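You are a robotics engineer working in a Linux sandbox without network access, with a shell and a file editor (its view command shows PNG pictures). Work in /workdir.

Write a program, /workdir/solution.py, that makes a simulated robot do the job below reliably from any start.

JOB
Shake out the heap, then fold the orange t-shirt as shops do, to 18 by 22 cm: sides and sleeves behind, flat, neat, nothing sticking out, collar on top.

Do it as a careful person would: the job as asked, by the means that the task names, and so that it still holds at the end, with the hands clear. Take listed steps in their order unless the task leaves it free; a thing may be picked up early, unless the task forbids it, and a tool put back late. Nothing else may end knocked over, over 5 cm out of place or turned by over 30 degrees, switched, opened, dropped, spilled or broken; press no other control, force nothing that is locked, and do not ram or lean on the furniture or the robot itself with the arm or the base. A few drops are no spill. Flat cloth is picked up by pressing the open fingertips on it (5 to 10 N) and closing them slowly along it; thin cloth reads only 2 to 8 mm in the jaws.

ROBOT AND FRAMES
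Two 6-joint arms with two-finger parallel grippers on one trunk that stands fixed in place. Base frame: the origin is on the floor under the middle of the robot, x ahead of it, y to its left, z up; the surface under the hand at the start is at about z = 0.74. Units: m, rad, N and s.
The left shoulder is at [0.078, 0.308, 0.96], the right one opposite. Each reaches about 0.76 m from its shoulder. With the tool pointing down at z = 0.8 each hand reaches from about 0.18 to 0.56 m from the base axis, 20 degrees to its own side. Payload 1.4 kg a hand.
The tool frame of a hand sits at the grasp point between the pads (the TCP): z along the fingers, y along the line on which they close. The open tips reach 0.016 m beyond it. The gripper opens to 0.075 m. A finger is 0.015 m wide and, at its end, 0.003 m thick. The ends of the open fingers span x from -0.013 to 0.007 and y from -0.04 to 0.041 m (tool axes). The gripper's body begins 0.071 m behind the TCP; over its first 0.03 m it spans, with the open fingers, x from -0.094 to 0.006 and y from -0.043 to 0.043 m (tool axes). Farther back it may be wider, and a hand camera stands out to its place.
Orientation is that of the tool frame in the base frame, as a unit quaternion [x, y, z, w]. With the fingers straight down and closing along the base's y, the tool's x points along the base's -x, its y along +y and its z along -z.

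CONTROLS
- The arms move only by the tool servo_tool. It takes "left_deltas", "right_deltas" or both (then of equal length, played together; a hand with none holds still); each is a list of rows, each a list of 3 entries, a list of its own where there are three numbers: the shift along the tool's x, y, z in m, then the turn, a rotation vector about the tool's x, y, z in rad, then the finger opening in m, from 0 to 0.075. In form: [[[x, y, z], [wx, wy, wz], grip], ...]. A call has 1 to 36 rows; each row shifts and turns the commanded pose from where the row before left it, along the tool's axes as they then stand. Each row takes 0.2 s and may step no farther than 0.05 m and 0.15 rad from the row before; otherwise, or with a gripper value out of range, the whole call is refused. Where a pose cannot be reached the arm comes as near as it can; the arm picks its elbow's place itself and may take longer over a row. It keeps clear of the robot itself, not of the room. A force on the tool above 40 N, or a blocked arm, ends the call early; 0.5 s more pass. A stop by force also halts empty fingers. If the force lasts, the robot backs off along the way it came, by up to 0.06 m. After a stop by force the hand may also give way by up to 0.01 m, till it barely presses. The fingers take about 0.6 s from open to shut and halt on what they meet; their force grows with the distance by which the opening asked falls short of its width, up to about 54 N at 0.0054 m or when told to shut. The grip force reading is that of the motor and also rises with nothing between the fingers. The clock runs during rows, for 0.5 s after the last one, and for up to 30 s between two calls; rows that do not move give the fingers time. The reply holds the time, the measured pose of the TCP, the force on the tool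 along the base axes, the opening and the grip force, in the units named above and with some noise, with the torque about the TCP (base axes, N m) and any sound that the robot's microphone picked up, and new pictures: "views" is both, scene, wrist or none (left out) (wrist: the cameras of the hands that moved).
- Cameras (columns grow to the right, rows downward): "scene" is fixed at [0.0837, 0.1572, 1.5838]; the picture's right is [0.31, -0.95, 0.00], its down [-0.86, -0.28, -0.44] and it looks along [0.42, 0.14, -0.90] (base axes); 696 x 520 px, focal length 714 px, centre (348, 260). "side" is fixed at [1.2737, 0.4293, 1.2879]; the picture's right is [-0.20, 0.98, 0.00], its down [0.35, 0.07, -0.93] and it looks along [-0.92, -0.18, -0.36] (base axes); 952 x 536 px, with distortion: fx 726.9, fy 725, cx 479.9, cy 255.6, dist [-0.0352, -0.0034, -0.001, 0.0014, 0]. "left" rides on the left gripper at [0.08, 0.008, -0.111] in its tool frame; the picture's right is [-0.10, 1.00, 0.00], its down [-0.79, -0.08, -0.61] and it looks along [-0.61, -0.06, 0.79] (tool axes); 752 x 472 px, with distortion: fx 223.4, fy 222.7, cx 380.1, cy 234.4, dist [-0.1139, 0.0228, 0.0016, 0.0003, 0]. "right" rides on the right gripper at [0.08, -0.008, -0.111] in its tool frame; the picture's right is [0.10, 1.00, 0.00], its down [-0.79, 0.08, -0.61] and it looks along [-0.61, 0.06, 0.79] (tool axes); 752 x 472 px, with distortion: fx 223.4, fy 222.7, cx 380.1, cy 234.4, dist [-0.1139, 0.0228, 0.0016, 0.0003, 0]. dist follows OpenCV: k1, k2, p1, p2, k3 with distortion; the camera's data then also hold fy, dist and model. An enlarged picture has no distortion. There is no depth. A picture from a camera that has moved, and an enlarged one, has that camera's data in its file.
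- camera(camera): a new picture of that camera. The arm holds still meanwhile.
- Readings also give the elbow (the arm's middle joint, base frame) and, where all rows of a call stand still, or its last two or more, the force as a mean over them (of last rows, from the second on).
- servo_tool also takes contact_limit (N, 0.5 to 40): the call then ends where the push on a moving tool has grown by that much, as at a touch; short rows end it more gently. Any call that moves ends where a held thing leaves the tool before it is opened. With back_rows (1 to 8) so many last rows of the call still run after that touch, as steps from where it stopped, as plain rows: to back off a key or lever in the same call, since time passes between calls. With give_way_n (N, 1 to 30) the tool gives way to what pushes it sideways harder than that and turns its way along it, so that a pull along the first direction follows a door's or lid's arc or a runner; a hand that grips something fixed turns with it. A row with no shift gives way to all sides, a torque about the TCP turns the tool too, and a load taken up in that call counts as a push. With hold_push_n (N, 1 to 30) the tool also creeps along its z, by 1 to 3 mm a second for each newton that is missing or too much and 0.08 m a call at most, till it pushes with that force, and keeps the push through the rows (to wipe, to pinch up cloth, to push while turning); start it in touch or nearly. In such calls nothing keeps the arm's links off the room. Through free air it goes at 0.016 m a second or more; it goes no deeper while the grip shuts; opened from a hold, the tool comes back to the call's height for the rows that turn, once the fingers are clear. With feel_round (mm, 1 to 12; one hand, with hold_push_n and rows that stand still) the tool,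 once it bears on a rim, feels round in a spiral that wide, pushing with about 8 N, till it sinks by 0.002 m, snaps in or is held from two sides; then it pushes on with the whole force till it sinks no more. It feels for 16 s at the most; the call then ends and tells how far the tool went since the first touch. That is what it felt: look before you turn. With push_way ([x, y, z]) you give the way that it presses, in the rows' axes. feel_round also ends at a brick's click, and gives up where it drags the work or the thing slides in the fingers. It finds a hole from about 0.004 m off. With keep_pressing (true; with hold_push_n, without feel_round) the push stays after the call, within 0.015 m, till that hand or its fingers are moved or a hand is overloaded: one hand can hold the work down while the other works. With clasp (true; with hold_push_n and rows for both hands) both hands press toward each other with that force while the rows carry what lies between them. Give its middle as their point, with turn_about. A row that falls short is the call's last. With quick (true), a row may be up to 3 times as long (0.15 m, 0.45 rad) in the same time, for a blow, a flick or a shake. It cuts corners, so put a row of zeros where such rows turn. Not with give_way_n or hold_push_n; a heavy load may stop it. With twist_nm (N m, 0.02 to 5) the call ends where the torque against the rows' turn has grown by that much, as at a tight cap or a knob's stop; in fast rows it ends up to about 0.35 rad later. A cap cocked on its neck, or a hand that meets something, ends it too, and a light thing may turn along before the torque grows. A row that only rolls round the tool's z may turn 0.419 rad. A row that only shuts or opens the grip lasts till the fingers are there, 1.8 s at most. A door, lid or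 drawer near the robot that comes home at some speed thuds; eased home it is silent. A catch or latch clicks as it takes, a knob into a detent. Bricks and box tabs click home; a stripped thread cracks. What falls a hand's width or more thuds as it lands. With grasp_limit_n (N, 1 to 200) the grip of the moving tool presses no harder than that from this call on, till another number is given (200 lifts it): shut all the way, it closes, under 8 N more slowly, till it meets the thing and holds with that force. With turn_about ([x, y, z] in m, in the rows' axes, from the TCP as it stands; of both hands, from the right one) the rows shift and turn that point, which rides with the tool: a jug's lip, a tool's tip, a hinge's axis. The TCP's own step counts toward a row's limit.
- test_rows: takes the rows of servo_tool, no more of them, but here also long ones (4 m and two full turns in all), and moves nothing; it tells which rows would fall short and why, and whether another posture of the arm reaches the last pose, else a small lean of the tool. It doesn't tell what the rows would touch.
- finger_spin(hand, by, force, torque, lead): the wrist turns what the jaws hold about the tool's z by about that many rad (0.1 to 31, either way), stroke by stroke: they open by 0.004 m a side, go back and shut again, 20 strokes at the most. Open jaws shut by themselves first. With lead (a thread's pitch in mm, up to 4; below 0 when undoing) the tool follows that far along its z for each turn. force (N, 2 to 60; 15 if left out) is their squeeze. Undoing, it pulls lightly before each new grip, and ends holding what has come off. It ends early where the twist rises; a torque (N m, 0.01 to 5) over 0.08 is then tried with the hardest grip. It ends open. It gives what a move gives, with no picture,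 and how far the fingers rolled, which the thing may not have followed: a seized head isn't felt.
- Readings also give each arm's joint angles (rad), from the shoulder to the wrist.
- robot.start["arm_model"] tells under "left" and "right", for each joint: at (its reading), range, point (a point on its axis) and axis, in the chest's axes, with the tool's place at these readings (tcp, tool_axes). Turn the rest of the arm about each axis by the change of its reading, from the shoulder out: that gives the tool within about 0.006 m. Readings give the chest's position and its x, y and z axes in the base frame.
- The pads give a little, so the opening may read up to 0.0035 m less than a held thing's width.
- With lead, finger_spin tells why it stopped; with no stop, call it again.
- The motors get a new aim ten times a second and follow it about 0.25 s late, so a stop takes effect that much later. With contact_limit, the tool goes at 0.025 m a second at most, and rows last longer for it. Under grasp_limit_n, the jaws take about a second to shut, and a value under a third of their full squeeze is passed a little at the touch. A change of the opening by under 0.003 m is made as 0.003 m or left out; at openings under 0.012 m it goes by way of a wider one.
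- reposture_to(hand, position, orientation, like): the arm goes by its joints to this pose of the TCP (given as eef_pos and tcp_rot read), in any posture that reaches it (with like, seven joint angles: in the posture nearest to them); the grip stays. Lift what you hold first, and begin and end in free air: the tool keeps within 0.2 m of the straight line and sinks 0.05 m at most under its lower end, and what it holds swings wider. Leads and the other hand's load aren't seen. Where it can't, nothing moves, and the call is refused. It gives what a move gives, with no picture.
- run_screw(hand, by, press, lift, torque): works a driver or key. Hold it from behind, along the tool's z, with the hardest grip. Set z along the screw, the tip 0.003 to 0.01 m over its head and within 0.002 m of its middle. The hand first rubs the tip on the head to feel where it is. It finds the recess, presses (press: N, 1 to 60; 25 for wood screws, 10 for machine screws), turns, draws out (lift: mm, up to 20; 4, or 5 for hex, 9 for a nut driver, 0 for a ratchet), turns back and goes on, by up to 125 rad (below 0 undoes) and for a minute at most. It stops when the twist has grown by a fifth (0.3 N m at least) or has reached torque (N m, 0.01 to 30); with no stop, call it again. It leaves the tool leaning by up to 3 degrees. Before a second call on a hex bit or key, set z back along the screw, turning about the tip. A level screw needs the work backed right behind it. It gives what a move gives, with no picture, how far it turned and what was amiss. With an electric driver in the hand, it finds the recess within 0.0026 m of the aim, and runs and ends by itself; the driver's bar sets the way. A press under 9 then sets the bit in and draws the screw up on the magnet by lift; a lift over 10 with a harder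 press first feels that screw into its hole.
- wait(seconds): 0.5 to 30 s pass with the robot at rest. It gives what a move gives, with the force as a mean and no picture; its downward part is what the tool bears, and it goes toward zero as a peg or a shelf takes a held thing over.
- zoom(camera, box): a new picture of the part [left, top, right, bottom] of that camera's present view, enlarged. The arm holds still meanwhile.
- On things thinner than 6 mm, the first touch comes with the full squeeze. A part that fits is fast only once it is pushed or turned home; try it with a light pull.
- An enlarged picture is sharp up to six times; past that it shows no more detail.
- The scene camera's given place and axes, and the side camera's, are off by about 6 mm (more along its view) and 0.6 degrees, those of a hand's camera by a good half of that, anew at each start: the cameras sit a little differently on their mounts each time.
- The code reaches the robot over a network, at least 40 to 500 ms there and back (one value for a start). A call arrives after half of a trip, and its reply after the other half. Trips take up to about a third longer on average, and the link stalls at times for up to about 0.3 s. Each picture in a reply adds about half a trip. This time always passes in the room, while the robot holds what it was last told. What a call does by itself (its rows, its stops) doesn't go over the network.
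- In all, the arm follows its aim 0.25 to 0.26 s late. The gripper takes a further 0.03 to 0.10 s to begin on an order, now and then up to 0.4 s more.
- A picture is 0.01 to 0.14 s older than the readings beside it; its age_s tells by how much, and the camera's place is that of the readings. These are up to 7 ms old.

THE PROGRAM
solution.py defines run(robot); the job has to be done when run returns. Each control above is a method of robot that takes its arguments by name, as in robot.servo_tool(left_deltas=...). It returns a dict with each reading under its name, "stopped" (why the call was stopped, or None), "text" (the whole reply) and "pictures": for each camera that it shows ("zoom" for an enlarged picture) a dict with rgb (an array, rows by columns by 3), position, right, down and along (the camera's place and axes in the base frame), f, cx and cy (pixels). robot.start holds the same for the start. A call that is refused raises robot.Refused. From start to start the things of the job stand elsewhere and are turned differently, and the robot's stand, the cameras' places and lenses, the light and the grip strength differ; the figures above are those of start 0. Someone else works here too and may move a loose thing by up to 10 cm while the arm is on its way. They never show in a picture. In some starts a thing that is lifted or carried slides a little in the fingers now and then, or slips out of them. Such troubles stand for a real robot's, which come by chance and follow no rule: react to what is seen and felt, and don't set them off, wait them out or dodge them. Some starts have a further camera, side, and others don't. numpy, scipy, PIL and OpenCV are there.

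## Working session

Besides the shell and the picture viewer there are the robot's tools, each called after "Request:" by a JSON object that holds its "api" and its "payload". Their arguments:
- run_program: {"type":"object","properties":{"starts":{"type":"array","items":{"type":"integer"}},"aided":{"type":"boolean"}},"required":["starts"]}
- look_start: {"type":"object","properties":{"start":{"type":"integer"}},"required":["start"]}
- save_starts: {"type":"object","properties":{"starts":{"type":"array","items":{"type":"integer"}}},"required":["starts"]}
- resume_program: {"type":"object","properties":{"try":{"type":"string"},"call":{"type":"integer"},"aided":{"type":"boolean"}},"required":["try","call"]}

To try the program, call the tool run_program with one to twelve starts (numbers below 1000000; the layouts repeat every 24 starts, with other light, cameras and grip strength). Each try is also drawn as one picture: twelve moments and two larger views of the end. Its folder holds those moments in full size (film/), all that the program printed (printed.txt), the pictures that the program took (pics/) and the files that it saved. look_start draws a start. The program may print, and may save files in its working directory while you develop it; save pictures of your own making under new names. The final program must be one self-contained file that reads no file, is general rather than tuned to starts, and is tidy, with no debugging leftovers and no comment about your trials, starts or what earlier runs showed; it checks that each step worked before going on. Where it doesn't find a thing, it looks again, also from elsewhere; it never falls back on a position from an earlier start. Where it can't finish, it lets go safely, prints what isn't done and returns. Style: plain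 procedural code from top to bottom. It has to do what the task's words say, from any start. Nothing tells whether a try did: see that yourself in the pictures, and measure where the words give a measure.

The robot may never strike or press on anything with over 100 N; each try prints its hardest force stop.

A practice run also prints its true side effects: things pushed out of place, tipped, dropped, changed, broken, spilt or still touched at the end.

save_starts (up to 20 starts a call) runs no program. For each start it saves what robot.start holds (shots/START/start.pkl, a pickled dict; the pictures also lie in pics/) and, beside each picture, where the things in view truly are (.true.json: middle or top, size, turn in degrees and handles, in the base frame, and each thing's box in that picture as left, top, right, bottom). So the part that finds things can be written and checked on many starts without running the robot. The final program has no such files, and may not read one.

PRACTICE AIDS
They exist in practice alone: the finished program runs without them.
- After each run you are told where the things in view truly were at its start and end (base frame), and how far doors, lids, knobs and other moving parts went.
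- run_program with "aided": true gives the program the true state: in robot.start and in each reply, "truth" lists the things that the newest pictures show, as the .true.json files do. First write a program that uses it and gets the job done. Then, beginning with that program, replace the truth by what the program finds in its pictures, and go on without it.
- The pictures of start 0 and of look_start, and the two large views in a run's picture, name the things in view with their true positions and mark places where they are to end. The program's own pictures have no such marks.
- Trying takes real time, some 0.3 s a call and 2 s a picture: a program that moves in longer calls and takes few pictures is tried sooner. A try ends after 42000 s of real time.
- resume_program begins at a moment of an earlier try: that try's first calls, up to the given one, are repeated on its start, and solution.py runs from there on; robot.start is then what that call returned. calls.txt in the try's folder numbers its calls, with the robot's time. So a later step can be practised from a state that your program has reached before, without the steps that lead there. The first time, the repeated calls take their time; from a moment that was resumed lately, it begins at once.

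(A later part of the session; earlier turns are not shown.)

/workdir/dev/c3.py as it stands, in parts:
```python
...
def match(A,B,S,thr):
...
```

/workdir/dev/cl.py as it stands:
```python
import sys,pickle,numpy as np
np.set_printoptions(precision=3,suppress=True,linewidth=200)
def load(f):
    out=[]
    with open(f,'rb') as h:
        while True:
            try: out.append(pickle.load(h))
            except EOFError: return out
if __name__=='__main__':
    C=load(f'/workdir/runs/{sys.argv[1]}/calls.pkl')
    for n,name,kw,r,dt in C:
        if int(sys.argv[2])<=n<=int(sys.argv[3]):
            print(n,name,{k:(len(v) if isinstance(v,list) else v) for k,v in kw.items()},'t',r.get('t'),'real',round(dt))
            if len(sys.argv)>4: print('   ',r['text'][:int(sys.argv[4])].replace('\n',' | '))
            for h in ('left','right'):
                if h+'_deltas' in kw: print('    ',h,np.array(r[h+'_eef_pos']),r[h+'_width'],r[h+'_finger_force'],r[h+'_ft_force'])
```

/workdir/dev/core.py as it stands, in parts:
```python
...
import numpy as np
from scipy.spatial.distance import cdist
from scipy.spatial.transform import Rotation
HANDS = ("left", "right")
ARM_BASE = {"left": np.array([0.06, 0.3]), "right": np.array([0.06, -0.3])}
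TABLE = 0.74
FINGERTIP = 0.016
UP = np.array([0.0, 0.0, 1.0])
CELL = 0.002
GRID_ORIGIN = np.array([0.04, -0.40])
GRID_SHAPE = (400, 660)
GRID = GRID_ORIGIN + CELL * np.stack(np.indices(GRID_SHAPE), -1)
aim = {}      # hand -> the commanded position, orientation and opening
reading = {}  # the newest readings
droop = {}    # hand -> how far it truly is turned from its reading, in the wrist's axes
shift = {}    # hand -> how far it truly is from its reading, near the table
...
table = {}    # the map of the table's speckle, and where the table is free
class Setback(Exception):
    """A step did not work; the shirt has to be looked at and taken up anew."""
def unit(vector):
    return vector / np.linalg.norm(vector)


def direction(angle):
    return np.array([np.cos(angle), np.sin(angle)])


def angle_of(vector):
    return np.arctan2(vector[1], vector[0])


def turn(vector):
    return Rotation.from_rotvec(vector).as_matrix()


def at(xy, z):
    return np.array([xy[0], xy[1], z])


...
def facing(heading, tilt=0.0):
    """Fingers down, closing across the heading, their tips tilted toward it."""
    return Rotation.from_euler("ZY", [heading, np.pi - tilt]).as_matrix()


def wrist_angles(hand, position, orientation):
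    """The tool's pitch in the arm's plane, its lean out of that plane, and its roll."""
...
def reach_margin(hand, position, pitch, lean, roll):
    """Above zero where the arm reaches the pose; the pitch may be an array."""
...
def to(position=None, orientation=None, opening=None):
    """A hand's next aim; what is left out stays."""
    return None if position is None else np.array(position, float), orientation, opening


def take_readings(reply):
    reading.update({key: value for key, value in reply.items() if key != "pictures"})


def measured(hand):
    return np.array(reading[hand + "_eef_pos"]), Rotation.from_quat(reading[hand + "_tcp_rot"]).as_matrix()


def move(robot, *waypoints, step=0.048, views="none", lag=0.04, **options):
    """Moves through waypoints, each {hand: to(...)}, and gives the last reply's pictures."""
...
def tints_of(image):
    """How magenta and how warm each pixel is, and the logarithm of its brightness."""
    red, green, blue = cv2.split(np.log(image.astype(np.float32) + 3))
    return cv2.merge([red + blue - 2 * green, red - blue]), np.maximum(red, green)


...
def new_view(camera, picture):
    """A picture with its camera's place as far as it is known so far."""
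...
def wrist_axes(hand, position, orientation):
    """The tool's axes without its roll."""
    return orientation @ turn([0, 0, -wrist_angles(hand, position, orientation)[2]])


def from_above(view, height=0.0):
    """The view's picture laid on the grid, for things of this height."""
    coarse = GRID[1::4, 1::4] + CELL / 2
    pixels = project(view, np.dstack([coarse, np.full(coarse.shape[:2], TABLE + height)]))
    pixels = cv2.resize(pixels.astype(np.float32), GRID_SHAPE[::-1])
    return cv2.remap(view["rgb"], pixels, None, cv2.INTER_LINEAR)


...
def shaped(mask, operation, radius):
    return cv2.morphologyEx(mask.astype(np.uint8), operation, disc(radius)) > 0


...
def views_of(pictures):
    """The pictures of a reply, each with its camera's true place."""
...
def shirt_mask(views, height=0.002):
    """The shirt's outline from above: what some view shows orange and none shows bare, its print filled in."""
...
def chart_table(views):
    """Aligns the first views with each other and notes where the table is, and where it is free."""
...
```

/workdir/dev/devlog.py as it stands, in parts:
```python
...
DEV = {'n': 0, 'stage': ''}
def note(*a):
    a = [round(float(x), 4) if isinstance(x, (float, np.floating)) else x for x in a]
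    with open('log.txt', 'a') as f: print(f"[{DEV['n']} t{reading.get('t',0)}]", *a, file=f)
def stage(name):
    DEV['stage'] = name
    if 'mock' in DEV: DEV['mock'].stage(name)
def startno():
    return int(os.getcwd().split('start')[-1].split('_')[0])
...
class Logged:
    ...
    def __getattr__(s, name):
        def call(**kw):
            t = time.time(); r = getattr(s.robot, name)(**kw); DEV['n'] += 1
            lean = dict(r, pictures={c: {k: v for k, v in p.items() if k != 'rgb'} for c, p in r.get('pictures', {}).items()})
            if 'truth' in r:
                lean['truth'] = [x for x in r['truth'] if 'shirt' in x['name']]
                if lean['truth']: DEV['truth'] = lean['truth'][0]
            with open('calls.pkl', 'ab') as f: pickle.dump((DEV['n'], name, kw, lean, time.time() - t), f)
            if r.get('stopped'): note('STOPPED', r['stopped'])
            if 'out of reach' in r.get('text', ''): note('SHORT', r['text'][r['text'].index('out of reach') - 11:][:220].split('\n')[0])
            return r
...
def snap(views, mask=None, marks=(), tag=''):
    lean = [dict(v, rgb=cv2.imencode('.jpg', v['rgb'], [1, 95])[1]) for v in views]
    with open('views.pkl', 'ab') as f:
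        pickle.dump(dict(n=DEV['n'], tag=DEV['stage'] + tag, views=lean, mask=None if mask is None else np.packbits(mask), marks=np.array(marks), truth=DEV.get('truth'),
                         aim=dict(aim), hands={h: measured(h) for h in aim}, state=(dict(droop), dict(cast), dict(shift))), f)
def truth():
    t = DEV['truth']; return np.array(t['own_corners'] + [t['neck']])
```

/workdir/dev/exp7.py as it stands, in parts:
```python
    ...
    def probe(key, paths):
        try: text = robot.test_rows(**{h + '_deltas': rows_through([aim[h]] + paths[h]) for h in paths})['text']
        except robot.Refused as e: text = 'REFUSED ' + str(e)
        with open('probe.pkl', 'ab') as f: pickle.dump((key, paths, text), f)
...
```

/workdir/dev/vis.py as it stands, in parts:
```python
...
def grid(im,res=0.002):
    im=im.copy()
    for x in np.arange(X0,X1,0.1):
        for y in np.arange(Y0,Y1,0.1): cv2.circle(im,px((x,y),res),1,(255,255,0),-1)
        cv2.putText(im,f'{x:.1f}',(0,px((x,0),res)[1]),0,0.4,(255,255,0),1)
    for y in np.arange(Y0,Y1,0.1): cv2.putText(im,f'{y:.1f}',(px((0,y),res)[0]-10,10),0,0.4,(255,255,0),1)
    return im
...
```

View /workdir/view/a.png

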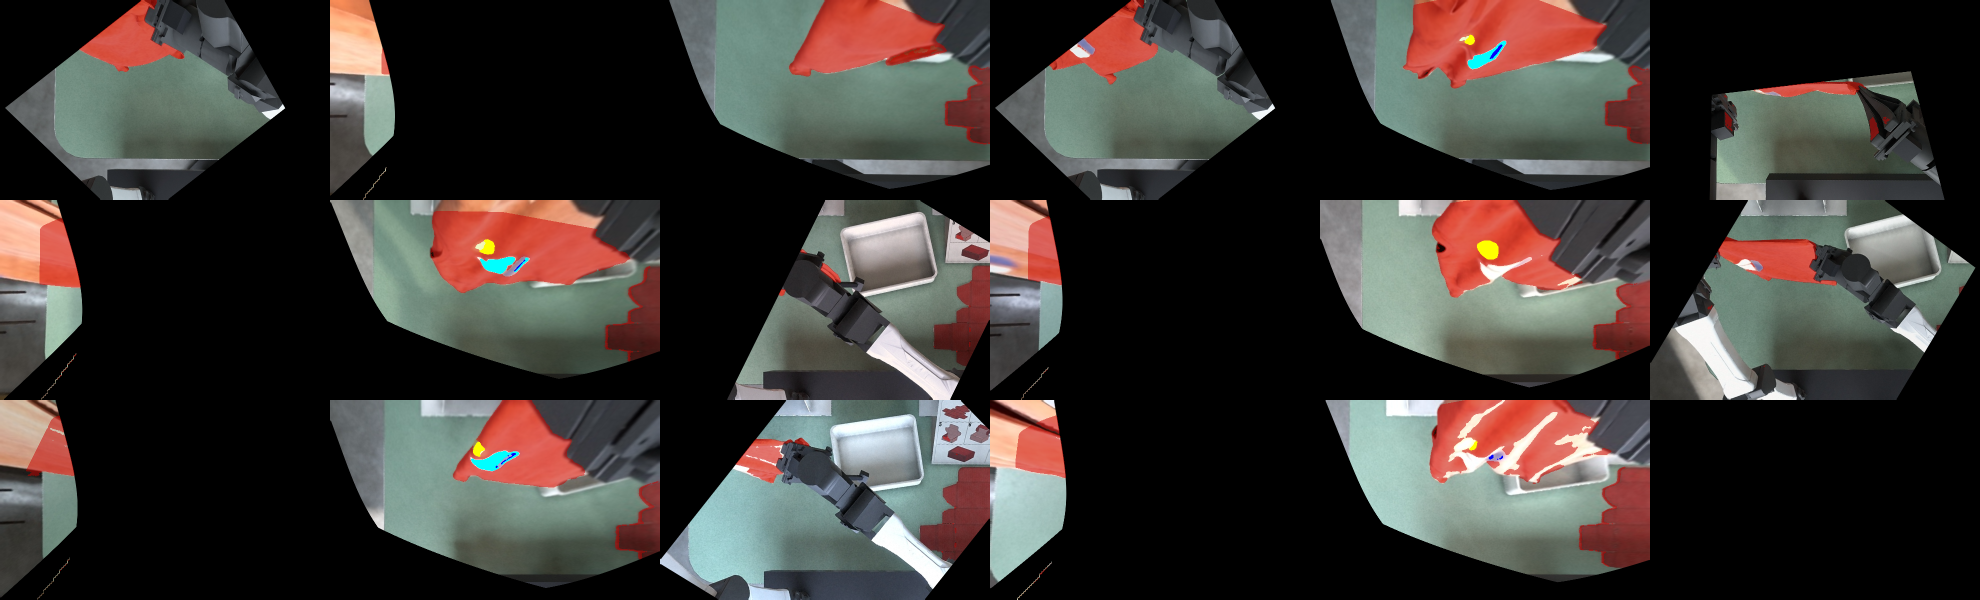

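```bash
cd /workdir/dev; cp hands.py hands6.py; cat > hands.py <<'E'


# ---------------------------------------------------------------- handling cloth

HULL = np.array([[x, y, z] for x in (-0.094, -0.045, 0.006) for y in (-0.055, 0, 0.055) for z in (-0.075, -0.12)] +
                [[0.1, y, z] for y in (-0.025, 0.025) for z in (-0.1, -0.13)] + [[0, -0.04, -0.2], [0, 0.04, -0.2]])
BEAM = np.array([0.172, 0.47, 0.89])
BRISK = {"quick": True, "step": 0.08}
SQUEEZE = {"grasp_limit_n": 45}


def wrapped(angle):
    return (angle + np.pi) % (2 * np.pi) - np.pi


def cells(points):
    """The grid's indices of these points."""
    indices = np.clip(np.round((points[..., :2] - GRID_ORIGIN) / CELL), 0, np.array(GRID_SHAPE) - 1).astype(int)
    return indices[..., 0], indices[..., 1]


def headed(hand, position, heading, opening=None):
    """An aim with the fingers down and as near to this heading as the wrist turns."""
    radial = angle_of(np.asarray(position[:2]) - ARM_BASE[hand])
    return to(position, facing(radial + np.clip(wrapped(heading - radial), -1.85, 1.85)), opening)


def ways_to_stand(hand, spot, closing, heading, tilt):
    """The best orientations in which the fingertips reach a spot on the table, clear of the robot's beam and of
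    other things, closing as nearly as they can along a direction, near to a heading and a tilt; with their costs."""
    changes, sides, tilts = np.meshgrid(np.arange(-1.5, 1.51, 0.125), (-1, 1), np.arange(-0.52, 0.62, 0.08))
    headings = angle_of(closing) + sides * np.pi / 2 + changes
    costs = (3 * abs(changes) + abs(tilts - tilt) + 0.4 * abs(wrapped(headings - heading))).ravel()
    orientations = Rotation.from_euler("ZY", np.c_[headings.ravel(), np.pi - tilts.ravel()]).as_matrix()
    positions = at(spot, TABLE) - FINGERTIP * orientations[:, :, 2]
    hulls = positions[:, None] + HULL @ orientations.transpose(0, 2, 1)
    touching = ~table["free"][cells(hulls)] & (hulls[..., 0] > 0.4) & (hulls[..., 2] < TABLE + 0.1)
    clear = ~np.any(touching | np.all(hulls < BEAM, 2), 1)
    ways = []
    for k in sorted(np.flatnonzero(clear), key=costs.__getitem__):
        wrist = wrist_angles(hand, positions[k], orientations[k])
        if abs(wrist[2]) < 1.9 and all(reach_margin(hand, positions[k] + UP * dz, *wrist) > 0 for dz in (-0.02, 0.03)):
            ways.append((costs[k], orientations[k], hulls[k]))
            if len(ways) == 60:
                break
    return ways


def stances_for(wishes):
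    """An orientation for each hand's wish (spot, closing, heading, tilt), such that the hands keep apart."""
    ways = [ways_to_stand(hand, *wishes[hand]) if hand in wishes else
            [(0, aim[hand][1], aim[hand][0] + HULL @ aim[hand][1].T)] for hand in HANDS]
    for left, right in sorted(product(*ways), key=lambda both: both[0][0] + both[1][0]):
        if cdist(left[2], right[2]).min() > 0.05:
            return {hand: way[1] for hand, way in zip(HANDS, (left, right)) if hand in wishes}
    raise Setback("the hands can't reach the cloth")


def tips_at(hand, spot, height, orientation, opening=None):
    """The aim that truly brings the fingertips this high over a spot."""
    position = at(spot, TABLE + height) - FINGERTIP * orientation[:, 2] - shift[hand]
    return to(position, turn(-wrist_axes(hand, position, orientation) @ droop[hand]) @ orientation, opening)


def above(hand, height):
    return to(aim[hand][0] + UP * height)


def hover(robot, spots, stances, opening):
    """Brings the hands just over their spots and gives what each one's camera sees from there."""
    shift.update({hand: np.zeros(3) for hand in spots})
    ways = [{hand: tips_at(hand, spots[hand], height, stances[hand], opening) for hand in spots}
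            for height in (0.135, 0.085, 0.06, 0.055)]
    views = {view["camera"]: view for view in views_of(move(robot, *ways, views="wrist", **BRISK))}
    for hand in spots:
        shift[hand] = views[hand]["error"][3:] + (measured(hand)[0] - aim[hand][0]) * [0.5, 0.5, 0]
    return views


def press_and_close(robot, spots, stances):
    """Presses the open fingertips on their spots and closes them; an arm is softer the farther it reaches."""
    depths = {hand: 0.007 + 0.045 * np.sum((spots[hand] - ARM_BASE[hand]) ** 2) for hand in spots}
    ways = [{hand: tips_at(hand, spots[hand], height - share * depths[hand], stances[hand]) for hand in spots}
            for height, share in ((0.03, 0), (0.012, 0), (0.006, 0.5), (0.001, 1), (0, 1))]
    move(robot, *ways, {hand: to(opening=0.0) for hand in spots}, lag=0.05, **SQUEEZE)


def farthest(mask, way, near=None, within=0.0):
    """The point of a mask that lies farthest in a direction, of those near a point if one is given."""
    points = GRID[mask]
    if near is not None:
        points = points[np.linalg.norm(points - near, axis=1) < within]
    if len(points) < 30:
        raise Setback("no cloth is where it was expected")
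    return points[np.argpartition(points @ way, -5)[-5:]].mean(0)


def tip_of(mask, way):
    """The outline's farthest corner in a direction, and the way that it points."""
    points, tip = GRID[mask], None
    for _ in range(2):
        tip = farthest(mask, way, tip, 0.05)
        outward = unit(tip - points[np.linalg.norm(points - tip, axis=1) < 0.045].mean(0))
        way = unit(way + outward)
    return tip, unit(way + outward)


def grip(corner, outward, heading, inward=None, aside=0.0, search=0.06, tilt=0.0):
    """Where to pinch: at a corner that points outward, looked for again from near, and closing along inward."""
    return {"corner": corner, "outward": outward, "heading": heading, "tilt": tilt, "aside": aside, "search": search,
            "inward": -outward if inward is None else inward}


def holds_cloth(hand):
    return reading[hand + "_width"] > 0.0006


def check_hold(hands):
    for hand in hands:
        if not holds_cloth(hand):
            raise Setback("the %s hand holds no cloth" % hand)


def plan_pinch(grips, inset):
    """The spots this far inside the cloth's edge, and the hands' stances over them."""
    spots = {hand: g["corner"] + g["aside"] + g["inward"] * inset for hand, g in grips.items()}
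    return spots, stances_for({hand: (spots[hand], g["inward"], g["heading"], g["tilt"]) for hand, g in grips.items()})


def pinch(robot, grips, bite=0.034, overhang=-0.004, height=0.002):
    """Pinches up the cloth's edge, the outer finger overhanging it; gives the points under the inner fingers,
    with the hands' orientations."""
    held = {}
    for _ in range(3):
        gap = bite + overhang
        views = hover(robot, *plan_pinch(grips, bite - gap / 2), gap)
        for hand, g in grips.items():
            if g["search"]:
                old = g["corner"]  #dev
                g["corner"] = farthest(shirt_mask([views[hand]], height), g["outward"], g["corner"], g["search"])
                note('  pinch', hand, old, 'moved', (g['corner'] - old) * 1000, 'agreed', views[hand]['agreed'], 'shift', shift[hand] * 1000)
        spots, stances = plan_pinch(grips, bite - gap / 2)
        for hand, g in grips.items():
            closing = stances[hand][:2, 1]
            held[hand] = spots[hand] + np.sign(closing @ g["inward"]) * closing * gap / 2, stances[hand]
        snap(list(views.values()), None, [p for h in grips for p in (grips[h]['corner'], held[h][0])], '.pinch')
        press_and_close(robot, spots, stances)
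        for h in grips: note('  closed', h, 'bite', bite, overhang, 'head', round(np.degrees(wrapped(angle_of(stances[h][:2, 1]) - np.pi / 2))), 'tilt', round(np.arccos(-stances[h][2, 2]), 2), 'off', round(np.degrees(np.arccos(min(1, abs(stances[h][:2, 1] @ grips[h]['inward']))))), 'lag', (measured(h)[0] - aim[h][0]) * 1000, reading[h + '_ft_force'][2], 'w', reading[h + '_width'], reading[h + '_finger_force'])  #dev
        grips = {hand: g for hand, g in grips.items() if not holds_cloth(hand)}
        if not grips:
            return held
        move(robot, {hand: above(hand, 0.06) for hand in grips})
        bite, overhang = bite + 0.008, min(overhang, 0.004)
    raise Setback("the fingers catch no cloth")


def shake(robot, hands):
    low, high = ({hand: above(hand, height) for hand in hands} for height in (-0.07, 0))
    move(robot, low, high, low, high, step=0.14, quick=True)
    check_hold(hands)


def let_go(robot, hands, rise=0.06):
    move(robot, {hand: to(opening=0.04) for hand in hands}, {hand: above(hand, rise) for hand in hands}, lag=0.06)


def span():
    return np.linalg.norm(measured("left")[0] - measured("right")[0])


def stretch(robot):
    """Draws the hands apart till the cloth between them is just taut, and gives their distance."""
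    while True:
        check_hold(HANDS)
        apart = aim["left"][0] - aim["right"][0]
        note('  stretch', np.linalg.norm(apart), span())
        if np.linalg.norm(apart) - span() > 0.0105 or span() > 0.53:
            return span()
        step = 0.016 * unit(apart)
        move(robot, {"left": to(aim["left"][0] + step), "right": to(aim["right"][0] - step)})


def carry_over(robot, held, targets, landing=0.012, arch=0.3):
    """Carries pinched edges over in an arc, and brushes them flat in letting go."""
    arrivals = stances_for({hand: (targets[hand], axes[:2, 1], angle_of(axes[:2, 1]) - np.pi / 2, np.arcsin(-axes[2, 0]))
                            for hand, (_, axes) in held.items()})
    ways = []
    for angle in np.linspace(0.7, np.pi, 6):
        ways.append({})
        for hand, (start, orientation) in held.items():
            spot = start + (targets[hand] - start) * (1 - np.cos(angle)) / 2
            rise = (0.012 + arch * np.linalg.norm(targets[hand] - start)) * np.sin(angle)
            ways[-1][hand] = tips_at(hand, spot, landing * (0.5 + angle / 2 / np.pi) + rise,
                                     orientation if angle < 1.5 else arrivals[hand])
    snap(views_of(move(robot, *ways, step=0.035, views="both")), None, list(targets.values()), '.over')  #dev= move(robot, *ways, step=0.035)
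    note('  over', [(h, measured(h)[0], (measured(h)[0] - aim[h][0]) * 1000, reading[h + '_width']) for h in held])
    check_hold(held)
    onward = {hand: at(unit(targets[hand] - held[hand][0]), 0) for hand in held}
    move(robot, {hand: to(opening=0.016) for hand in held},
         {hand: to(aim[hand][0] + 0.02 * onward[hand] + 0.004 * UP, None, 0.04) for hand in held},
         {hand: to(aim[hand][0] + 0.03 * onward[hand] + 0.05 * UP) for hand in held})
E
cat > job.py <<'E'


# ---------------------------------------------------------------- finding the shirt

OVERVIEW = {"left": headed("left", (0.3, 0.44, 1.15), 0.25, 0.0), "right": headed("right", (0.33, -0.08, 1.08), 2.0, 0.0)}
SIDE_VIEW = {"left": headed("left", (0.33, 0.45, 1.0), -1.0, 0.0), "right": headed("right", (0.3, -0.12, 0.98), 0.7, 0.0)}
MIDDLE_VIEW = {"left": headed("left", (0.42, 0.33, 1.1), 0.0), "right": headed("right", (0.4, -0.1, 1.06), 0.3)}
PARKED = headed("right", (0.28, -0.27, 1.0), 1.5)


def survey(robot):
    """Charts the table from several places, and gives the shirt's outline."""
    take_readings(robot.start)
    for hand in HANDS:
        aim[hand], droop[hand], shift[hand] = measured(hand) + (0.075,), np.zeros(3), np.zeros(3)
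    views = [new_view(hand, robot.start["pictures"][hand]) for hand in HANDS]
    for poses, cameras in ((SIDE_VIEW, "wrist"), (OVERVIEW, "both")):
        views += [new_view(*shot) for shot in move(robot, poses, views=cameras).items()]
    chart_table(views)
    snap(views, shirt_mask(views)); note('survey', [int(v['agreed']) for v in views], cast); pickle.dump(table, open('table.pkl', 'wb'))
    return shirt_mask(views)


def look(robot, poses, height=0.002):
    """Brings hands to where they see well, and gives the shirt's outline."""
    rise = {hand: to(at(aim[hand][0], max(aim[hand][0][2], 0.88))) for hand in poses}
    views = views_of(move(robot, rise, poses, poses, views="both", **BRISK))
    mask = shirt_mask(views, height)
    snap(views, mask, truth(), '.look'); note(DEV['stage'], 'look', [int(v.get('agreed', 0)) for v in views], 'area', mask.sum() * CELL ** 2, told())
    return mask


def find_shirt(robot):
    """The shirt's outline, looked for from one place after another."""
    for poses in (OVERVIEW, MIDDLE_VIEW, SIDE_VIEW):
        mask = look(robot, poses)
        if mask.sum() * CELL ** 2 > 0.015:
            return mask
    raise Setback("the shirt is not to be seen on the table")


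def shows_print(view, region):
    """Whether a view shows the yellow or the blue of the print on the shirt's chest, within a region of the grid."""
    tints, light = tints_of(cv2.GaussianBlur(from_above(view), (0, 0), 0.7))
    magenta, warmth = cv2.split(tints - view["table_tint"])
    cloth = (warmth > 0.3) & (magenta > 0.03) & (magenta < 0.8) & (light > 3.3) & table["top"] & region
    if cloth.sum() < 100:
        return False
    amid = shaped(shaped(cloth, cv2.MORPH_OPEN, 0.002), cv2.MORPH_CLOSE, 0.04) & (light > np.median(light[cloth]) - 0.35)
    yellow = shaped(amid & (warmth > 0.4) & (magenta < 0.12), cv2.MORPH_OPEN, 0.004)
    blue = shaped(amid & (warmth < 0.05) & (magenta > 0.42), cv2.MORPH_OPEN, 0.002)
    note('  print', view['camera'], yellow.sum(), blue.sum())
    return yellow.sum() + blue.sum() > 40


# ---------------------------------------------------------------- shaking out

def shake_heap(robot, mask):
    """Grabs the heap, shakes it and trails it over the table, so that a corner comes to lie on its left."""
    stage('heap')
    centre = GRID[mask].mean(0)
    move(robot, {"left": headed("left", at(centre, 0.93), 0, 0.075), "right": PARKED}, **BRISK)
    move(robot, {"left": to(at(centre, 0.8))}, {"left": to(opening=0.0)}, **SQUEEZE)
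    note('heap', centre, reading['left_width'])
    move(robot, {"left": above("left", 0.2)}, {"left": headed("left", (0.33, 0.45, 1.22), 0.3)})
    shake(robot, ["left"])
    move(robot, {"left": to((0.33, 0.5, 1.1))}, {"left": headed("left", (0.32, 0.12, 0.8), -0.5)})
    let_go(robot, ["left"])


def take_ends(robot, mask, way):
    """The left hand shakes the shirt by a corner and trails it over the table; the right takes the trailing end."""
    stage('tail1')
    pinch(robot, {"left": grip(*tip_of(mask, way), -0.3)})
    move(robot, {"left": above("left", 0.15), "right": PARKED}, {"left": headed("left", (0.34, 0.1, 1.34), -1.0)})
    shake(robot, ["left"])
    stage('tail2')
    move(robot, {"left": to((0.34, 0.03, 1.29))}, {"left": headed("left", (0.33, 0.47, 0.86), -1.0)})
    mask = look(robot, {"right": headed("right", (0.33, -0.03, 0.98), 1.57)})
    check_hold(["left"])
    hand, points = aim["left"][0][:2], GRID[mask]
    end = farthest(mask, np.array([0, -1.0]))
    end = points[np.argmax(np.linalg.norm(points - hand, axis=1))]
    pinch(robot, {"right": grip(*tip_of(mask, unit(end - hand)), 1.0)})


def pair(x, y, z, width, slope=0.0):
    """Aims for both hands, side by side and facing each other."""
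    return {"left": headed("left", (x, y + width / 2, z + slope), -1.3),
            "right": headed("right", (x, y - width / 2, z), 1.3)}


def shake_spread(robot, poses):
    """Lifts the shirt between both hands, draws it taut and shakes it; gives the hands' distance."""
    move(robot, {hand: above(hand, 0.13) for hand in HANDS}, poses)
    width = stretch(robot)
    shake(robot, HANDS)
    return width


def change_hold(robot, mask, ways):
    """Hands let go and take the corners that lie farthest in these directions."""
    lying = mask & (GRID[..., 0] < 0.4)
    grips = {hand: grip(*tip_of(lying, unit(np.array(way))), -0.9 if hand == "left" else 0.9) for hand, way in ways.items()}
    let_go(robot, list(grips))
    pinch(robot, grips, 0.032)


def better_hold(robot):
    """Lays the lower part of the hanging shirt down, tells from its shape how the shirt is held, and moves one
    hand on; gives whether the hands should now hold a sleeve and the hem's corner under it."""
    stage('pair')
    y = 0.05
    width = shake_spread(robot, pair(0.32, y, 1.2, np.clip(span(), 0.26, 0.44)))
    views = views_of(move(robot, pair(0.26, y, 1.15, width), pair(0.27, y, 1.07, width), pair(0.47, y, 0.87, width),
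                          views="both"))
    check_hold(HANDS)
    mask = shirt_mask(views)
    left, right = (farthest(mask, np.array([-1, side])) for side in (0.6, -0.6))
    deepest = farthest(mask, np.array([-1.0, 0]))
    on_left = (left + right)[1] / 2 + (right - left)[0] > y
    snap(views, mask, truth(), '.look'); note('pair', held_names(), width, left, right, 'len', np.linalg.norm(left - right), deepest, on_left, told())
    if width < 0.36:  # by neighbouring corners
        ways, by_side = {"left": (-0.5, 1)}, False
    elif deepest[0] > 0.325:  # by the hem and the neck, which hangs narrow
        ways, by_side = {"right" if deepest[1] > y else "left": (-1, 0)}, False
    elif np.linalg.norm(left - right) > 0.26 and max(left[0], right[0]) < 0.315:  # by both sleeves: the hem lies down
        ways, by_side = {"right": (-1, 0.8)}, True
    elif on_left:  # by the hem on the left and a sleeve: the other sleeve lies down
        ways, by_side = {"left": (-1, 0.6)}, False
    else:  # by the hem on the right and a sleeve
        ways, by_side = {"left": (-1, -0.6)}, True
    note('  ->', ways, by_side)
    change_hold(robot, mask, ways)
    return by_side


def take_other_side(robot, width):
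    """Lays down the lower part of the shirt that hangs by one side, and takes its other side."""
    stage('toggle')
    ways = []
    for left_x, right_x, z in ((0.22, 0.24, 1.22), (0.24, 0.25, 1.15), (0.37, 0.3, 1.02), (0.54, 0.44, 0.87)):
        apart = np.sqrt(width ** 2 - (left_x - right_x) ** 2)
        ways.append({"left": headed("left", (left_x, 0.1 + apart, z + 0.015), -1.0),
                     "right": headed("right", (right_x, 0.1, z), 1.3)})
    views = views_of(move(robot, *ways, views="both"))
    snap(views, shirt_mask(views), truth(), '.look'); note('toggle', told())
    change_hold(robot, shirt_mask(views), {"left": (-1, 0.5), "right": (-1, -1)})


def hold_by_side(robot):
    """Changes holds till the shirt hangs by a sleeve and the hem's corner under it, its print facing the robot."""
    by_side = False
    for _ in range(8):
        if by_side:
            stage('side')
            width = shake_spread(robot, pair(0.42, 0.31, 1.22, 0.27, 0.04))
            by_side = 0.28 < width < 0.41
            note('side', held_names(), width)
        if not by_side:
            by_side = better_hold(robot)
            continue
        picture = move(robot, pair(0.47, 0.33, 1.22, width - 0.005, 0.04), views="wrist")["left"]
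        snap([new_view('left', picture)], None, truth(), '.hang'); note('hang', held_names())
        if shows_print(new_view("left", picture), GRID[..., 0] > 0.35):
            return width
        take_other_side(robot, width - 0.005)
    raise Setback("the shirt doesn't come to hang by its side")


# ---------------------------------------------------------------- folding
# A frame is the middle of the hem and the shirt's axes: u across it, away from the robot, and v toward the collar.

HALF_WIDTH = 0.09
SHIRT_LENGTH = 0.44
HEM_CORNER, SLEEVE_TIP, SHOULDER = np.array([0.15, 0]), np.array([0.24, 0.322]), np.array([HALF_WIDTH, 0.417])
NEAR = np.array([-1, 1])
SHOULDER_OUT, HEM_OUT = np.array([0.85, 0.53]), np.array([0.71, -0.71])


def frame_at(origin, angle):
    return np.array(origin, float), np.array([direction(angle - np.pi / 2), direction(angle)])


def placed(frame, points):
    return frame[0] + np.asarray(points) @ frame[1]


def local(frame, points):
    return (points - frame[0]) @ frame[1].T


def lay_place(x):
    """The frame, with the hem's middle this far out, in which the open shirt has room and is best reached."""
    room = CELL * (distance_transform_edt(table["free"]) - distance_transform_edt(~table["free"]))
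    rim = [HEM_CORNER, (0.1, 0), (0.15, 0.06), (0.2, 0.13), (0.26, 0.2), SLEEVE_TIP, (0, SHIRT_LENGTH), NEAR * SHOULDER]

    def cost(frame):
        hem, sleeve = placed(frame, [(-0.1, 0.015), SLEEVE_TIP])
        faults = np.r_[0.03 - room[cells(placed(frame, rim))], np.linalg.norm(hem - ARM_BASE["right"]) - 0.58,
                       np.linalg.norm(sleeve - ARM_BASE["left"]) - 0.58]
        return np.sum(np.maximum(faults, 0)) + 0.1 * abs(frame[0][1] - 0.2) + 0.03 * abs(frame[1][1, 0])

    frame = min((frame_at((x, y), angle) for y in np.arange(0.17, 0.3, 0.01) for angle in np.arange(1.48, 1.76, 0.03)),
                key=cost)
    note('place', frame[0], np.degrees(angle_of(frame[1][1])), cost(frame))
    return frame


def lay(robot, frame, holds, width, headings, lean=0.0, slide=0.0, left_stop=0.0):
    """Lays the hanging shirt face down, far sleeve first; holds are the points of it that the hands have."""
    way, ways = direction(lean), []
    for line in np.linspace(way @ SLEEVE_TIP + 0.03, min(way @ hold for hold in holds.values()), 9):
        spots = {}
        for hand, lowest, limit in (("left", left_stop, 0.45), ("right", 0.0, 0.26)):
            hanging = max(line - way @ holds[hand], lowest)
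            spot = placed(frame, holds[hand] + way * min(hanging * (1 + slide), limit))
            spots[hand] = at(spot, TABLE + FINGERTIP + 0.01 + hanging)
        reach = spots["right"][:2] - ARM_BASE["right"]
        spots["right"][:2] = ARM_BASE["right"] + unit(reach) * min(np.linalg.norm(reach), 0.71)
        apart = spots["left"] - spots["right"]
        spots["left"] = spots["right"] + unit(apart) * min(np.linalg.norm(apart), width)
        spots["left"][2] = max(spots["left"][2], TABLE + FINGERTIP + 0.01 + left_stop)
        ways.append({hand: headed(hand, spots[hand], headings[hand]) for hand in HANDS})
    move(robot, ways[0], *ways, step=0.04)
    check_hold(HANDS)


def folded_over(frame, point, line, shortening=0.0):
    """Where a point comes to lie when the shirt is folded along the line at this u."""
    u, v = local(frame, point)
    return placed(frame, (2 * line - u, v - shortening))


def lay_and_fold_near_side(robot, width):
    """Lays the shirt open, and takes the near side over it by its sleeve; gives the frame that it should lie in."""
    stage('lay')
    frame = lay_place(0.37)
    holds = {"left": NEAR * (SLEEVE_TIP - (0.025, 0)), "right": NEAR * HEM_CORNER + 0.018}
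    lay(robot, frame, holds, width, {"left": -0.6, "right": 1.4}, P['lean'], left_stop=0.05)
    snap(views_of(move(robot, {h: to() for h in HANDS}, views='both')), None, truth(), '.laid'); note('laid', told())
    sleeve = placed(frame, holds["left"])
    held = {"left": (sleeve + 0.02 * frame[1][0], aim["left"][1])}
    targets = {"left": folded_over(frame, sleeve, -0.095, 0.02)}
    if P['hem']:
        hem = placed(frame, holds["right"] + (0.008, 0))
        held["right"], targets["right"] = (hem, stances_for({'right': (hem, frame[1][0], 1.4, 0.0)})['right']), folded_over(frame, hem, -0.085)
    else:
        let_go(robot, ["right"], 0.08)
    carry_over(robot, held, targets)
    return frame


def edge_at(mask, frame, side, level):
    """The outline's near (side -1) or far (side 1) edge at this v."""
    points = local(frame, GRID[mask])
    across = points[abs(points[:, 1] - level) < 0.015, 0]
    if len(across) < 30:
        raise Setback("the shirt doesn't lie as it should")
    return placed(frame, (side * np.percentile(side * across, 99), level))


def corner_of(mask, frame, expected, outward):
    return farthest(mask, outward @ frame[1], placed(frame, expected), 0.11)


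def frame_by_fold(mask, frame):
    """The frame in which the near fold and the hem lie where they should."""
    hem = corner_of(mask, frame, (-HALF_WIDTH, 0), NEAR * HEM_OUT)
    low, high = (edge_at(mask, frame, -1, local(frame, hem)[1] + level) for level in (0.06, 0.36))
    frame = frame_at(low, angle_of(high - low))
    points = local(frame, GRID[mask])
    bottom = np.percentile(points[abs(points[:, 0] - HALF_WIDTH) < 0.05, 1], 0.5)
    return placed(frame, (HALF_WIDTH, bottom)), frame[1]


def lies_flat(mask, frame):
    """Whether the outline is that of a flat shirt with its near side folded in."""
    hem = local(frame, corner_of(mask, frame, HEM_CORNER, HEM_OUT))
    sleeve = local(frame, corner_of(mask, frame, SLEEVE_TIP, np.array([1, 0.15])))
    armpit = local(frame, edge_at(mask, frame, 1, 0.19))
    top = local(frame, farthest(mask, frame[1][1]))
    note('  flat?', frame[0], round(np.degrees(angle_of(frame[1][1]))), 'hem', hem, 'sleeve', sleeve, 'armpit', armpit, 'top', top, 'area', mask.sum() * CELL ** 2); profile(mask, frame)
    return (abs(hem[1]) < 0.025 and abs(hem[0] - HEM_CORNER[0]) < 0.04 and abs(sleeve[1] - SLEEVE_TIP[1]) < 0.045 and
            abs(sleeve[0] - SLEEVE_TIP[0]) < 0.035 and sleeve[0] - armpit[0] > 0.06 and top[1] > SHIRT_LENGTH - 0.02)


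def shake_flat(robot, mask, frame):
    """Takes the near fold by both ends, shakes the shirt and lays it anew; gives the frame that it should lie in."""
    stage('relay')
    across, along = frame[1]
    grips = {"left": grip(corner_of(mask, frame, NEAR * SHOULDER, NEAR * SHOULDER_OUT), NEAR * SHOULDER_OUT @ frame[1],
                          1.4, across, -0.014 * along, 0.04),
             "right": grip(corner_of(mask, frame, (-HALF_WIDTH, 0), NEAR * HEM_OUT), NEAR * HEM_OUT @ frame[1],
                           1.4, across, 0.016 * along, 0.04)}
    pinch(robot, grips, 0.028, 0.01, 0.006)
    poses = {"left": headed("left", (0.4, 0.18 + span(), 1.11), 1.4), "right": headed("right", (0.4, 0.18, 1.12), 1.4)}
    width = shake_spread(robot, poses) - 0.006
    frame = lay_place(0.335)
    holds = {"left": np.array([-0.07, width]), "right": np.array([-0.07, 0.0])}
    lay(robot, frame, holds, width, {"left": 1.45, "right": 1.45}, slide=0.08)
    note('relaid', width, [(h, measured(h)[0]) for h in HANDS])
    let_go(robot, HANDS)
    return frame


def flatten(robot, frame):
    """Shakes the shirt till it lies flat with its near side folded in; gives its outline and frame."""
    for shakes in range(4):
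        stage('near')
        mask = look(robot, OVERVIEW, 0.004)
        frame = frame_by_fold(mask, frame)
        if lies_flat(mask, frame) and shakes:
            return mask, frame
        if shakes == 2: return mask, frame  #dev
        if shakes < 3:
            frame = shake_flat(robot, mask, frame)
    raise Setback("the shirt doesn't come to lie flat")


def fold_far_side(robot, mask, frame):
    """Takes the far side over by its sleeve."""
    stage('far')
    across, along = frame[1]
    outward = unit(across + 0.15 * along)
    tip = corner_of(mask, frame, SLEEVE_TIP, np.array([1, 0.15]))
    held = pinch(robot, {"left": grip(tip, outward, 1.0, -across, search=0.04)}, 0.028, -0.002)
    carry_over(robot, held, {"left": folded_over(frame, held["left"][0], HALF_WIDTH - 0.008, P['shorten'])})


def strip_frame(mask, frame):
    """The frame of the shirt with both sides folded in, and its length."""
    levels = local(frame, GRID[mask])[:, 1]
    low, high = ((edge_at(mask, frame, -1, level) + edge_at(mask, frame, 1, level)) / 2
                 for level in (levels.min() + 0.07, levels.max() - 0.08))
    frame = frame_at(low, angle_of(high - low))
    points = local(frame, GRID[mask])
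    bottom, top = np.percentile(points[abs(points[:, 0]) < 0.07, 1], [0.8, 99.9])
    profile(mask, (placed(frame, (0, bottom)), frame[1])); note('strip', placed(frame, (0, bottom)), round(np.degrees(angle_of(frame[1][1]))), top - bottom)
    return (placed(frame, (0, bottom)), frame[1]), top - bottom


def draw_to_middle(robot, mask, frame):
    """Draws the strip by its hem to where both hands reach its shoulders."""
    stage('drag')
    along = frame[1][1]
    points = local(frame, GRID[mask])
    hem = placed(frame, (0, np.percentile(points[abs(points[:, 0]) < 0.015, 1], 0.3)))
    move(robot, {"right": headed("right", (0.22, -0.45, 1.02), 0.5)}, **BRISK)
    start, orientation = pinch(robot, {"left": grip(hem, -along, 0.0, search=0)}, 0.03, 0.0)["left"]
    goal = np.array([0.325, -0.135])
    arrival = stances_for({"left": (goal, along, 0.0, 0.0)})["left"]
    move(robot, {"left": tips_at("left", start - 0.025 * along, 0.014, orientation)},
         {"left": tips_at("left", goal, 0.016, arrival)}, {"left": tips_at("left", goal - 0.005 * along, 0.01, arrival)},
         step=0.035)
    check_hold(["left"])
    let_go(robot, ["left"])


def fold_in_half(robot, mask, frame, length):
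    """Takes both shoulders over to the hem, so that the chest and the collar come to lie on top."""
    stage('half')
    across, along = frame[1]
    grips = {}
    for hand, side, heading in (("left", 1, -1.3), ("right", -1, 1.3)):
        outward = SHOULDER_OUT * (side, 1)
        grips[hand] = grip(corner_of(mask, frame, SHOULDER * (side, 1), outward), outward @ frame[1], heading,
                           -unit(side * across + 0.3 * along), -P['aside'] * along, 0.03, 0.55)
    held = pinch(robot, grips, 0.028, 0.008, 0.006)
    targets = {hand: placed(frame, local(frame, held[hand][0]) * (1, -1) + (0.01 * side, length))
               for hand, side in (("left", 1), ("right", -1))}
    carry_over(robot, held, targets, P['landing'], P['arch'])


def fold(robot, width):
    """Folds the shirt that hangs by its side."""
    mask, frame = flatten(robot, lay_and_fold_near_side(robot, width))
    fold_far_side(robot, mask, frame)
    mask = look(robot, {"left": OVERVIEW["left"]}, 0.008)
    frame, length = strip_frame(mask, frame)
    draw_to_middle(robot, mask, frame)
    mask = look(robot, MIDDLE_VIEW, 0.008)
    fold_in_half(robot, mask, *strip_frame(mask, frame))
    stage('end')
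    mask = look(robot, MIDDLE_VIEW, 0.015)
    size = np.array(cv2.minAreaRect(np.argwhere(mask).astype(np.float32))[1]) * CELL; note('END', size, mask.sum() * CELL ** 2 / size.prod(), told())


def run(robot):
    robot = Logged(robot); n = startno()  #dev
    P.update(hem=n % 3 == 2, lean=(0.25, 0.45)[n % 2], shorten=(0.005, 0.02)[n // 2 % 2], aside=(0.012, 0.004)[n // 6 % 2], landing=(0.03, 0.055)[n // 3 % 2], arch=(0.17, 0.28)[n // 2 % 2]); note(P)  #dev
    stage('survey')
    mask = survey(robot)
    for attempt in range(4):
        try:
            if attempt == 0:
                shake_heap(robot, mask)
            take_ends(robot, find_shirt(robot), direction(np.pi / 2 - 0.6 * max(attempt - 1, 0)))
            fold(robot, hold_by_side(robot))
            return
        except Setback as setback:
            note('SETBACK', setback); stage('setback')
            let_go(robot, HANDS)
            if reading['t'] > 190: look(robot, OVERVIEW); return  #dev
E
python - <<'E'
s=open('/workdir/dev/core.py').read()
s=s.replace("from scipy.spatial.distance import cdist","from scipy.ndimage import distance_transform_edt\nfrom scipy.spatial.distance import cdist")
open('/workdir/dev/core.py','w').write(s)
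s=open('/workdir/dev/devlog.py').read()
s=s[:s.index('def truth():')]+'''def truth():
    t = DEV.get('truth'); return np.array(t['own_corners'] + [t['neck']]) if t else np.zeros((5, 3))
def told():
    t = DEV.get('truth'); return f"open {t['lies_open']} top {t['top_z']} {truth().ravel()}" if t else ''
def held_names():
    d = np.array([np.linalg.norm(truth() - measured(h)[0], axis=1) for h in HANDS]); return [(int(x.argmin()), round(float(x.min()), 3)) for x in d]
def profile(mask, frame):
    points = local(frame, GRID[mask]); ends = np.percentile(points[:, 1], [0.2, 99.8])
    rows = [np.percentile(points[abs(points[:, 1] - v) < 0.008, 0], [0.5, 99.5]) for v in np.linspace(ends[0] + 0.02, ends[1] - 0.05, 7)]
    note('  profile', ends, np.array(rows).T.ravel())
P = {}
'''
s=s.replace("            if r.get('stopped')","            if r.get('t', 0) > DEV.get('cap', 330): note('CAP'); raise SystemExit\n            if r.get('stopped')")
open('/workdir/dev/devlog.py','w').write(s)
E
grep -n "cap" devlog.py; python - <<'E'
import sys; sys.path.insert(0,'/workdir/dev')
from core import *
exec(open('/workdir/dev/hands.py').read())
from cl import load
import re
def fails(text):
    out={}
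    for line in text.split('\n'):
        m=re.match(r'(left|right) hand would fall short: row ([\d, ]+) \(row \d+: ([^;)]*)',line)
        if m: out[m[1]]=([int(x)-1 for x in m[2].split(',')],m[3])
    return out
ok=[];bad=[]
for key,paths,text in load('/workdir/runs/011_start0/probe.pkl'):
    if key[0]!='pair': continue
    f=fails(text)
    if any('body' in v[1] for v in f.values()): continue
    B={k for v in f.values() if 'other' in v[1] for k in v[0]}
    for k,(l,r) in enumerate(zip(paths['left'],paths['right'])):
        g=cdist(l[0]+HULL@l[1].T,r[0]+HULL@r[1].T).min(); (bad if k in B else ok).append((round(g,3),key[1:],20-k))
print(sorted(bad)[-12:]); print([x for x in ok if x[1][2]==0.6 and x[1][4]==0.6 and x[1][1] in(-67,-90) and x[2] in (16,14)])
E
```

```text
29:            if r.get('t', 0) > DEV.get('cap', 330): note('CAP'); raise SystemExit
[(np.float64(0.03), (0.05, -45, 0.6, 45, 0.0), 18), (np.float64(0.03), (0.05, -22, 0.6, 67, 0.3), 18), (np.float64(0.03), (0.24, -45, 0.6, 90, 0.6), 13), (np.float64(0.033), (-0.15, -22, 0.6, 90, 0.3), 17), (np.float64(0.033), (0.05, -22, 0.6, 90, 0.3), 17), (np.float64(0.036), (-0.15, -22, 0.6, 90, 0.3), 18), (np.float64(0.036), (-0.15, -22, 0.6, 90, 0.3), 19), (np.float64(0.036), (0.05, -22, 0.6, 90, 0.3), 18), (np.float64(0.036), (0.05, -22, 0.6, 90, 0.3), 19), (np.float64(0.039), (-0.15, -22, 0.6, 90, 0.3), 20), (np.float64(0.039), (0.05, -22, 0.6, 90, 0.3), 20), (np.float64(0.06), (0.05, -67, 0.0, 45, 0.0), 20)]
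[(np.float64(0.053), (0.24, -90, 0.6, 67, 0.6), 16), (np.float64(0.038), (0.24, -90, 0.6, 67, 0.6), 14), (np.float64(0.05), (0.24, -90, 0.6, 90, 0.6), 16), (np.float64(0.03), (0.24, -90, 0.6, 90, 0.6), 14), (np.float64(0.037), (0.24, -67, 0.6, 67, 0.6), 16), (np.float64(0.02), (0.24, -67, 0.6, 67, 0.6), 14), (np.float64(0.04), (0.24, -67, 0.6, 90, 0.6), 16), (np.float64(0.024), (0.24, -67, 0.6, 90, 0.6), 14), (np.float64(0.053), (0.05, -90, 0.6, 67, 0.6), 16), (np.float64(0.038), (0.05, -90, 0.6, 67, 0.6), 14), (np.float64(0.05), (0.05, -90, 0.6, 90, 0.6), 16), (np.float64(0.03), (0.05, -90, 0.6, 90, 0.6), 14), (np.float64(0.037), (0.05, -67, 0.6, 67, 0.6), 16), (np.float64(0.02), (0.05, -67, 0.6, 67, 0.6), 14), (np.float64(0.04), (0.05, -67, 0.6, 90, 0.6), 16), (np.float64(0.024), (0.05, -67, 0.6, 90, 0.6), 14), (np.float64(0.053), (-0.15, -90, 0.6, 67, 0.6), 16), (np.float64(0.038), (-0.15, -90, 0.6, 67, 0.6), 14), (np.float64(0.05), (-0.15, -90, 0.6, 90, 0.6), 16), (np.float64(0.03), (-0.15, -90, 0.6, 90, 0.6), 14), (np.float64(0.037), (-0.15, -67, 0.6, 67, 0.6), 16), (np.float64(0.02), (-0.15, -67, 0.6, 67, 0.6), 14), (np.float64(0.04), (-0.15, -67, 0.6, 90, 0.6), 16), (np.float64(0.024), (-0.15, -67, 0.6, 90, 0.6), 14)]
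```

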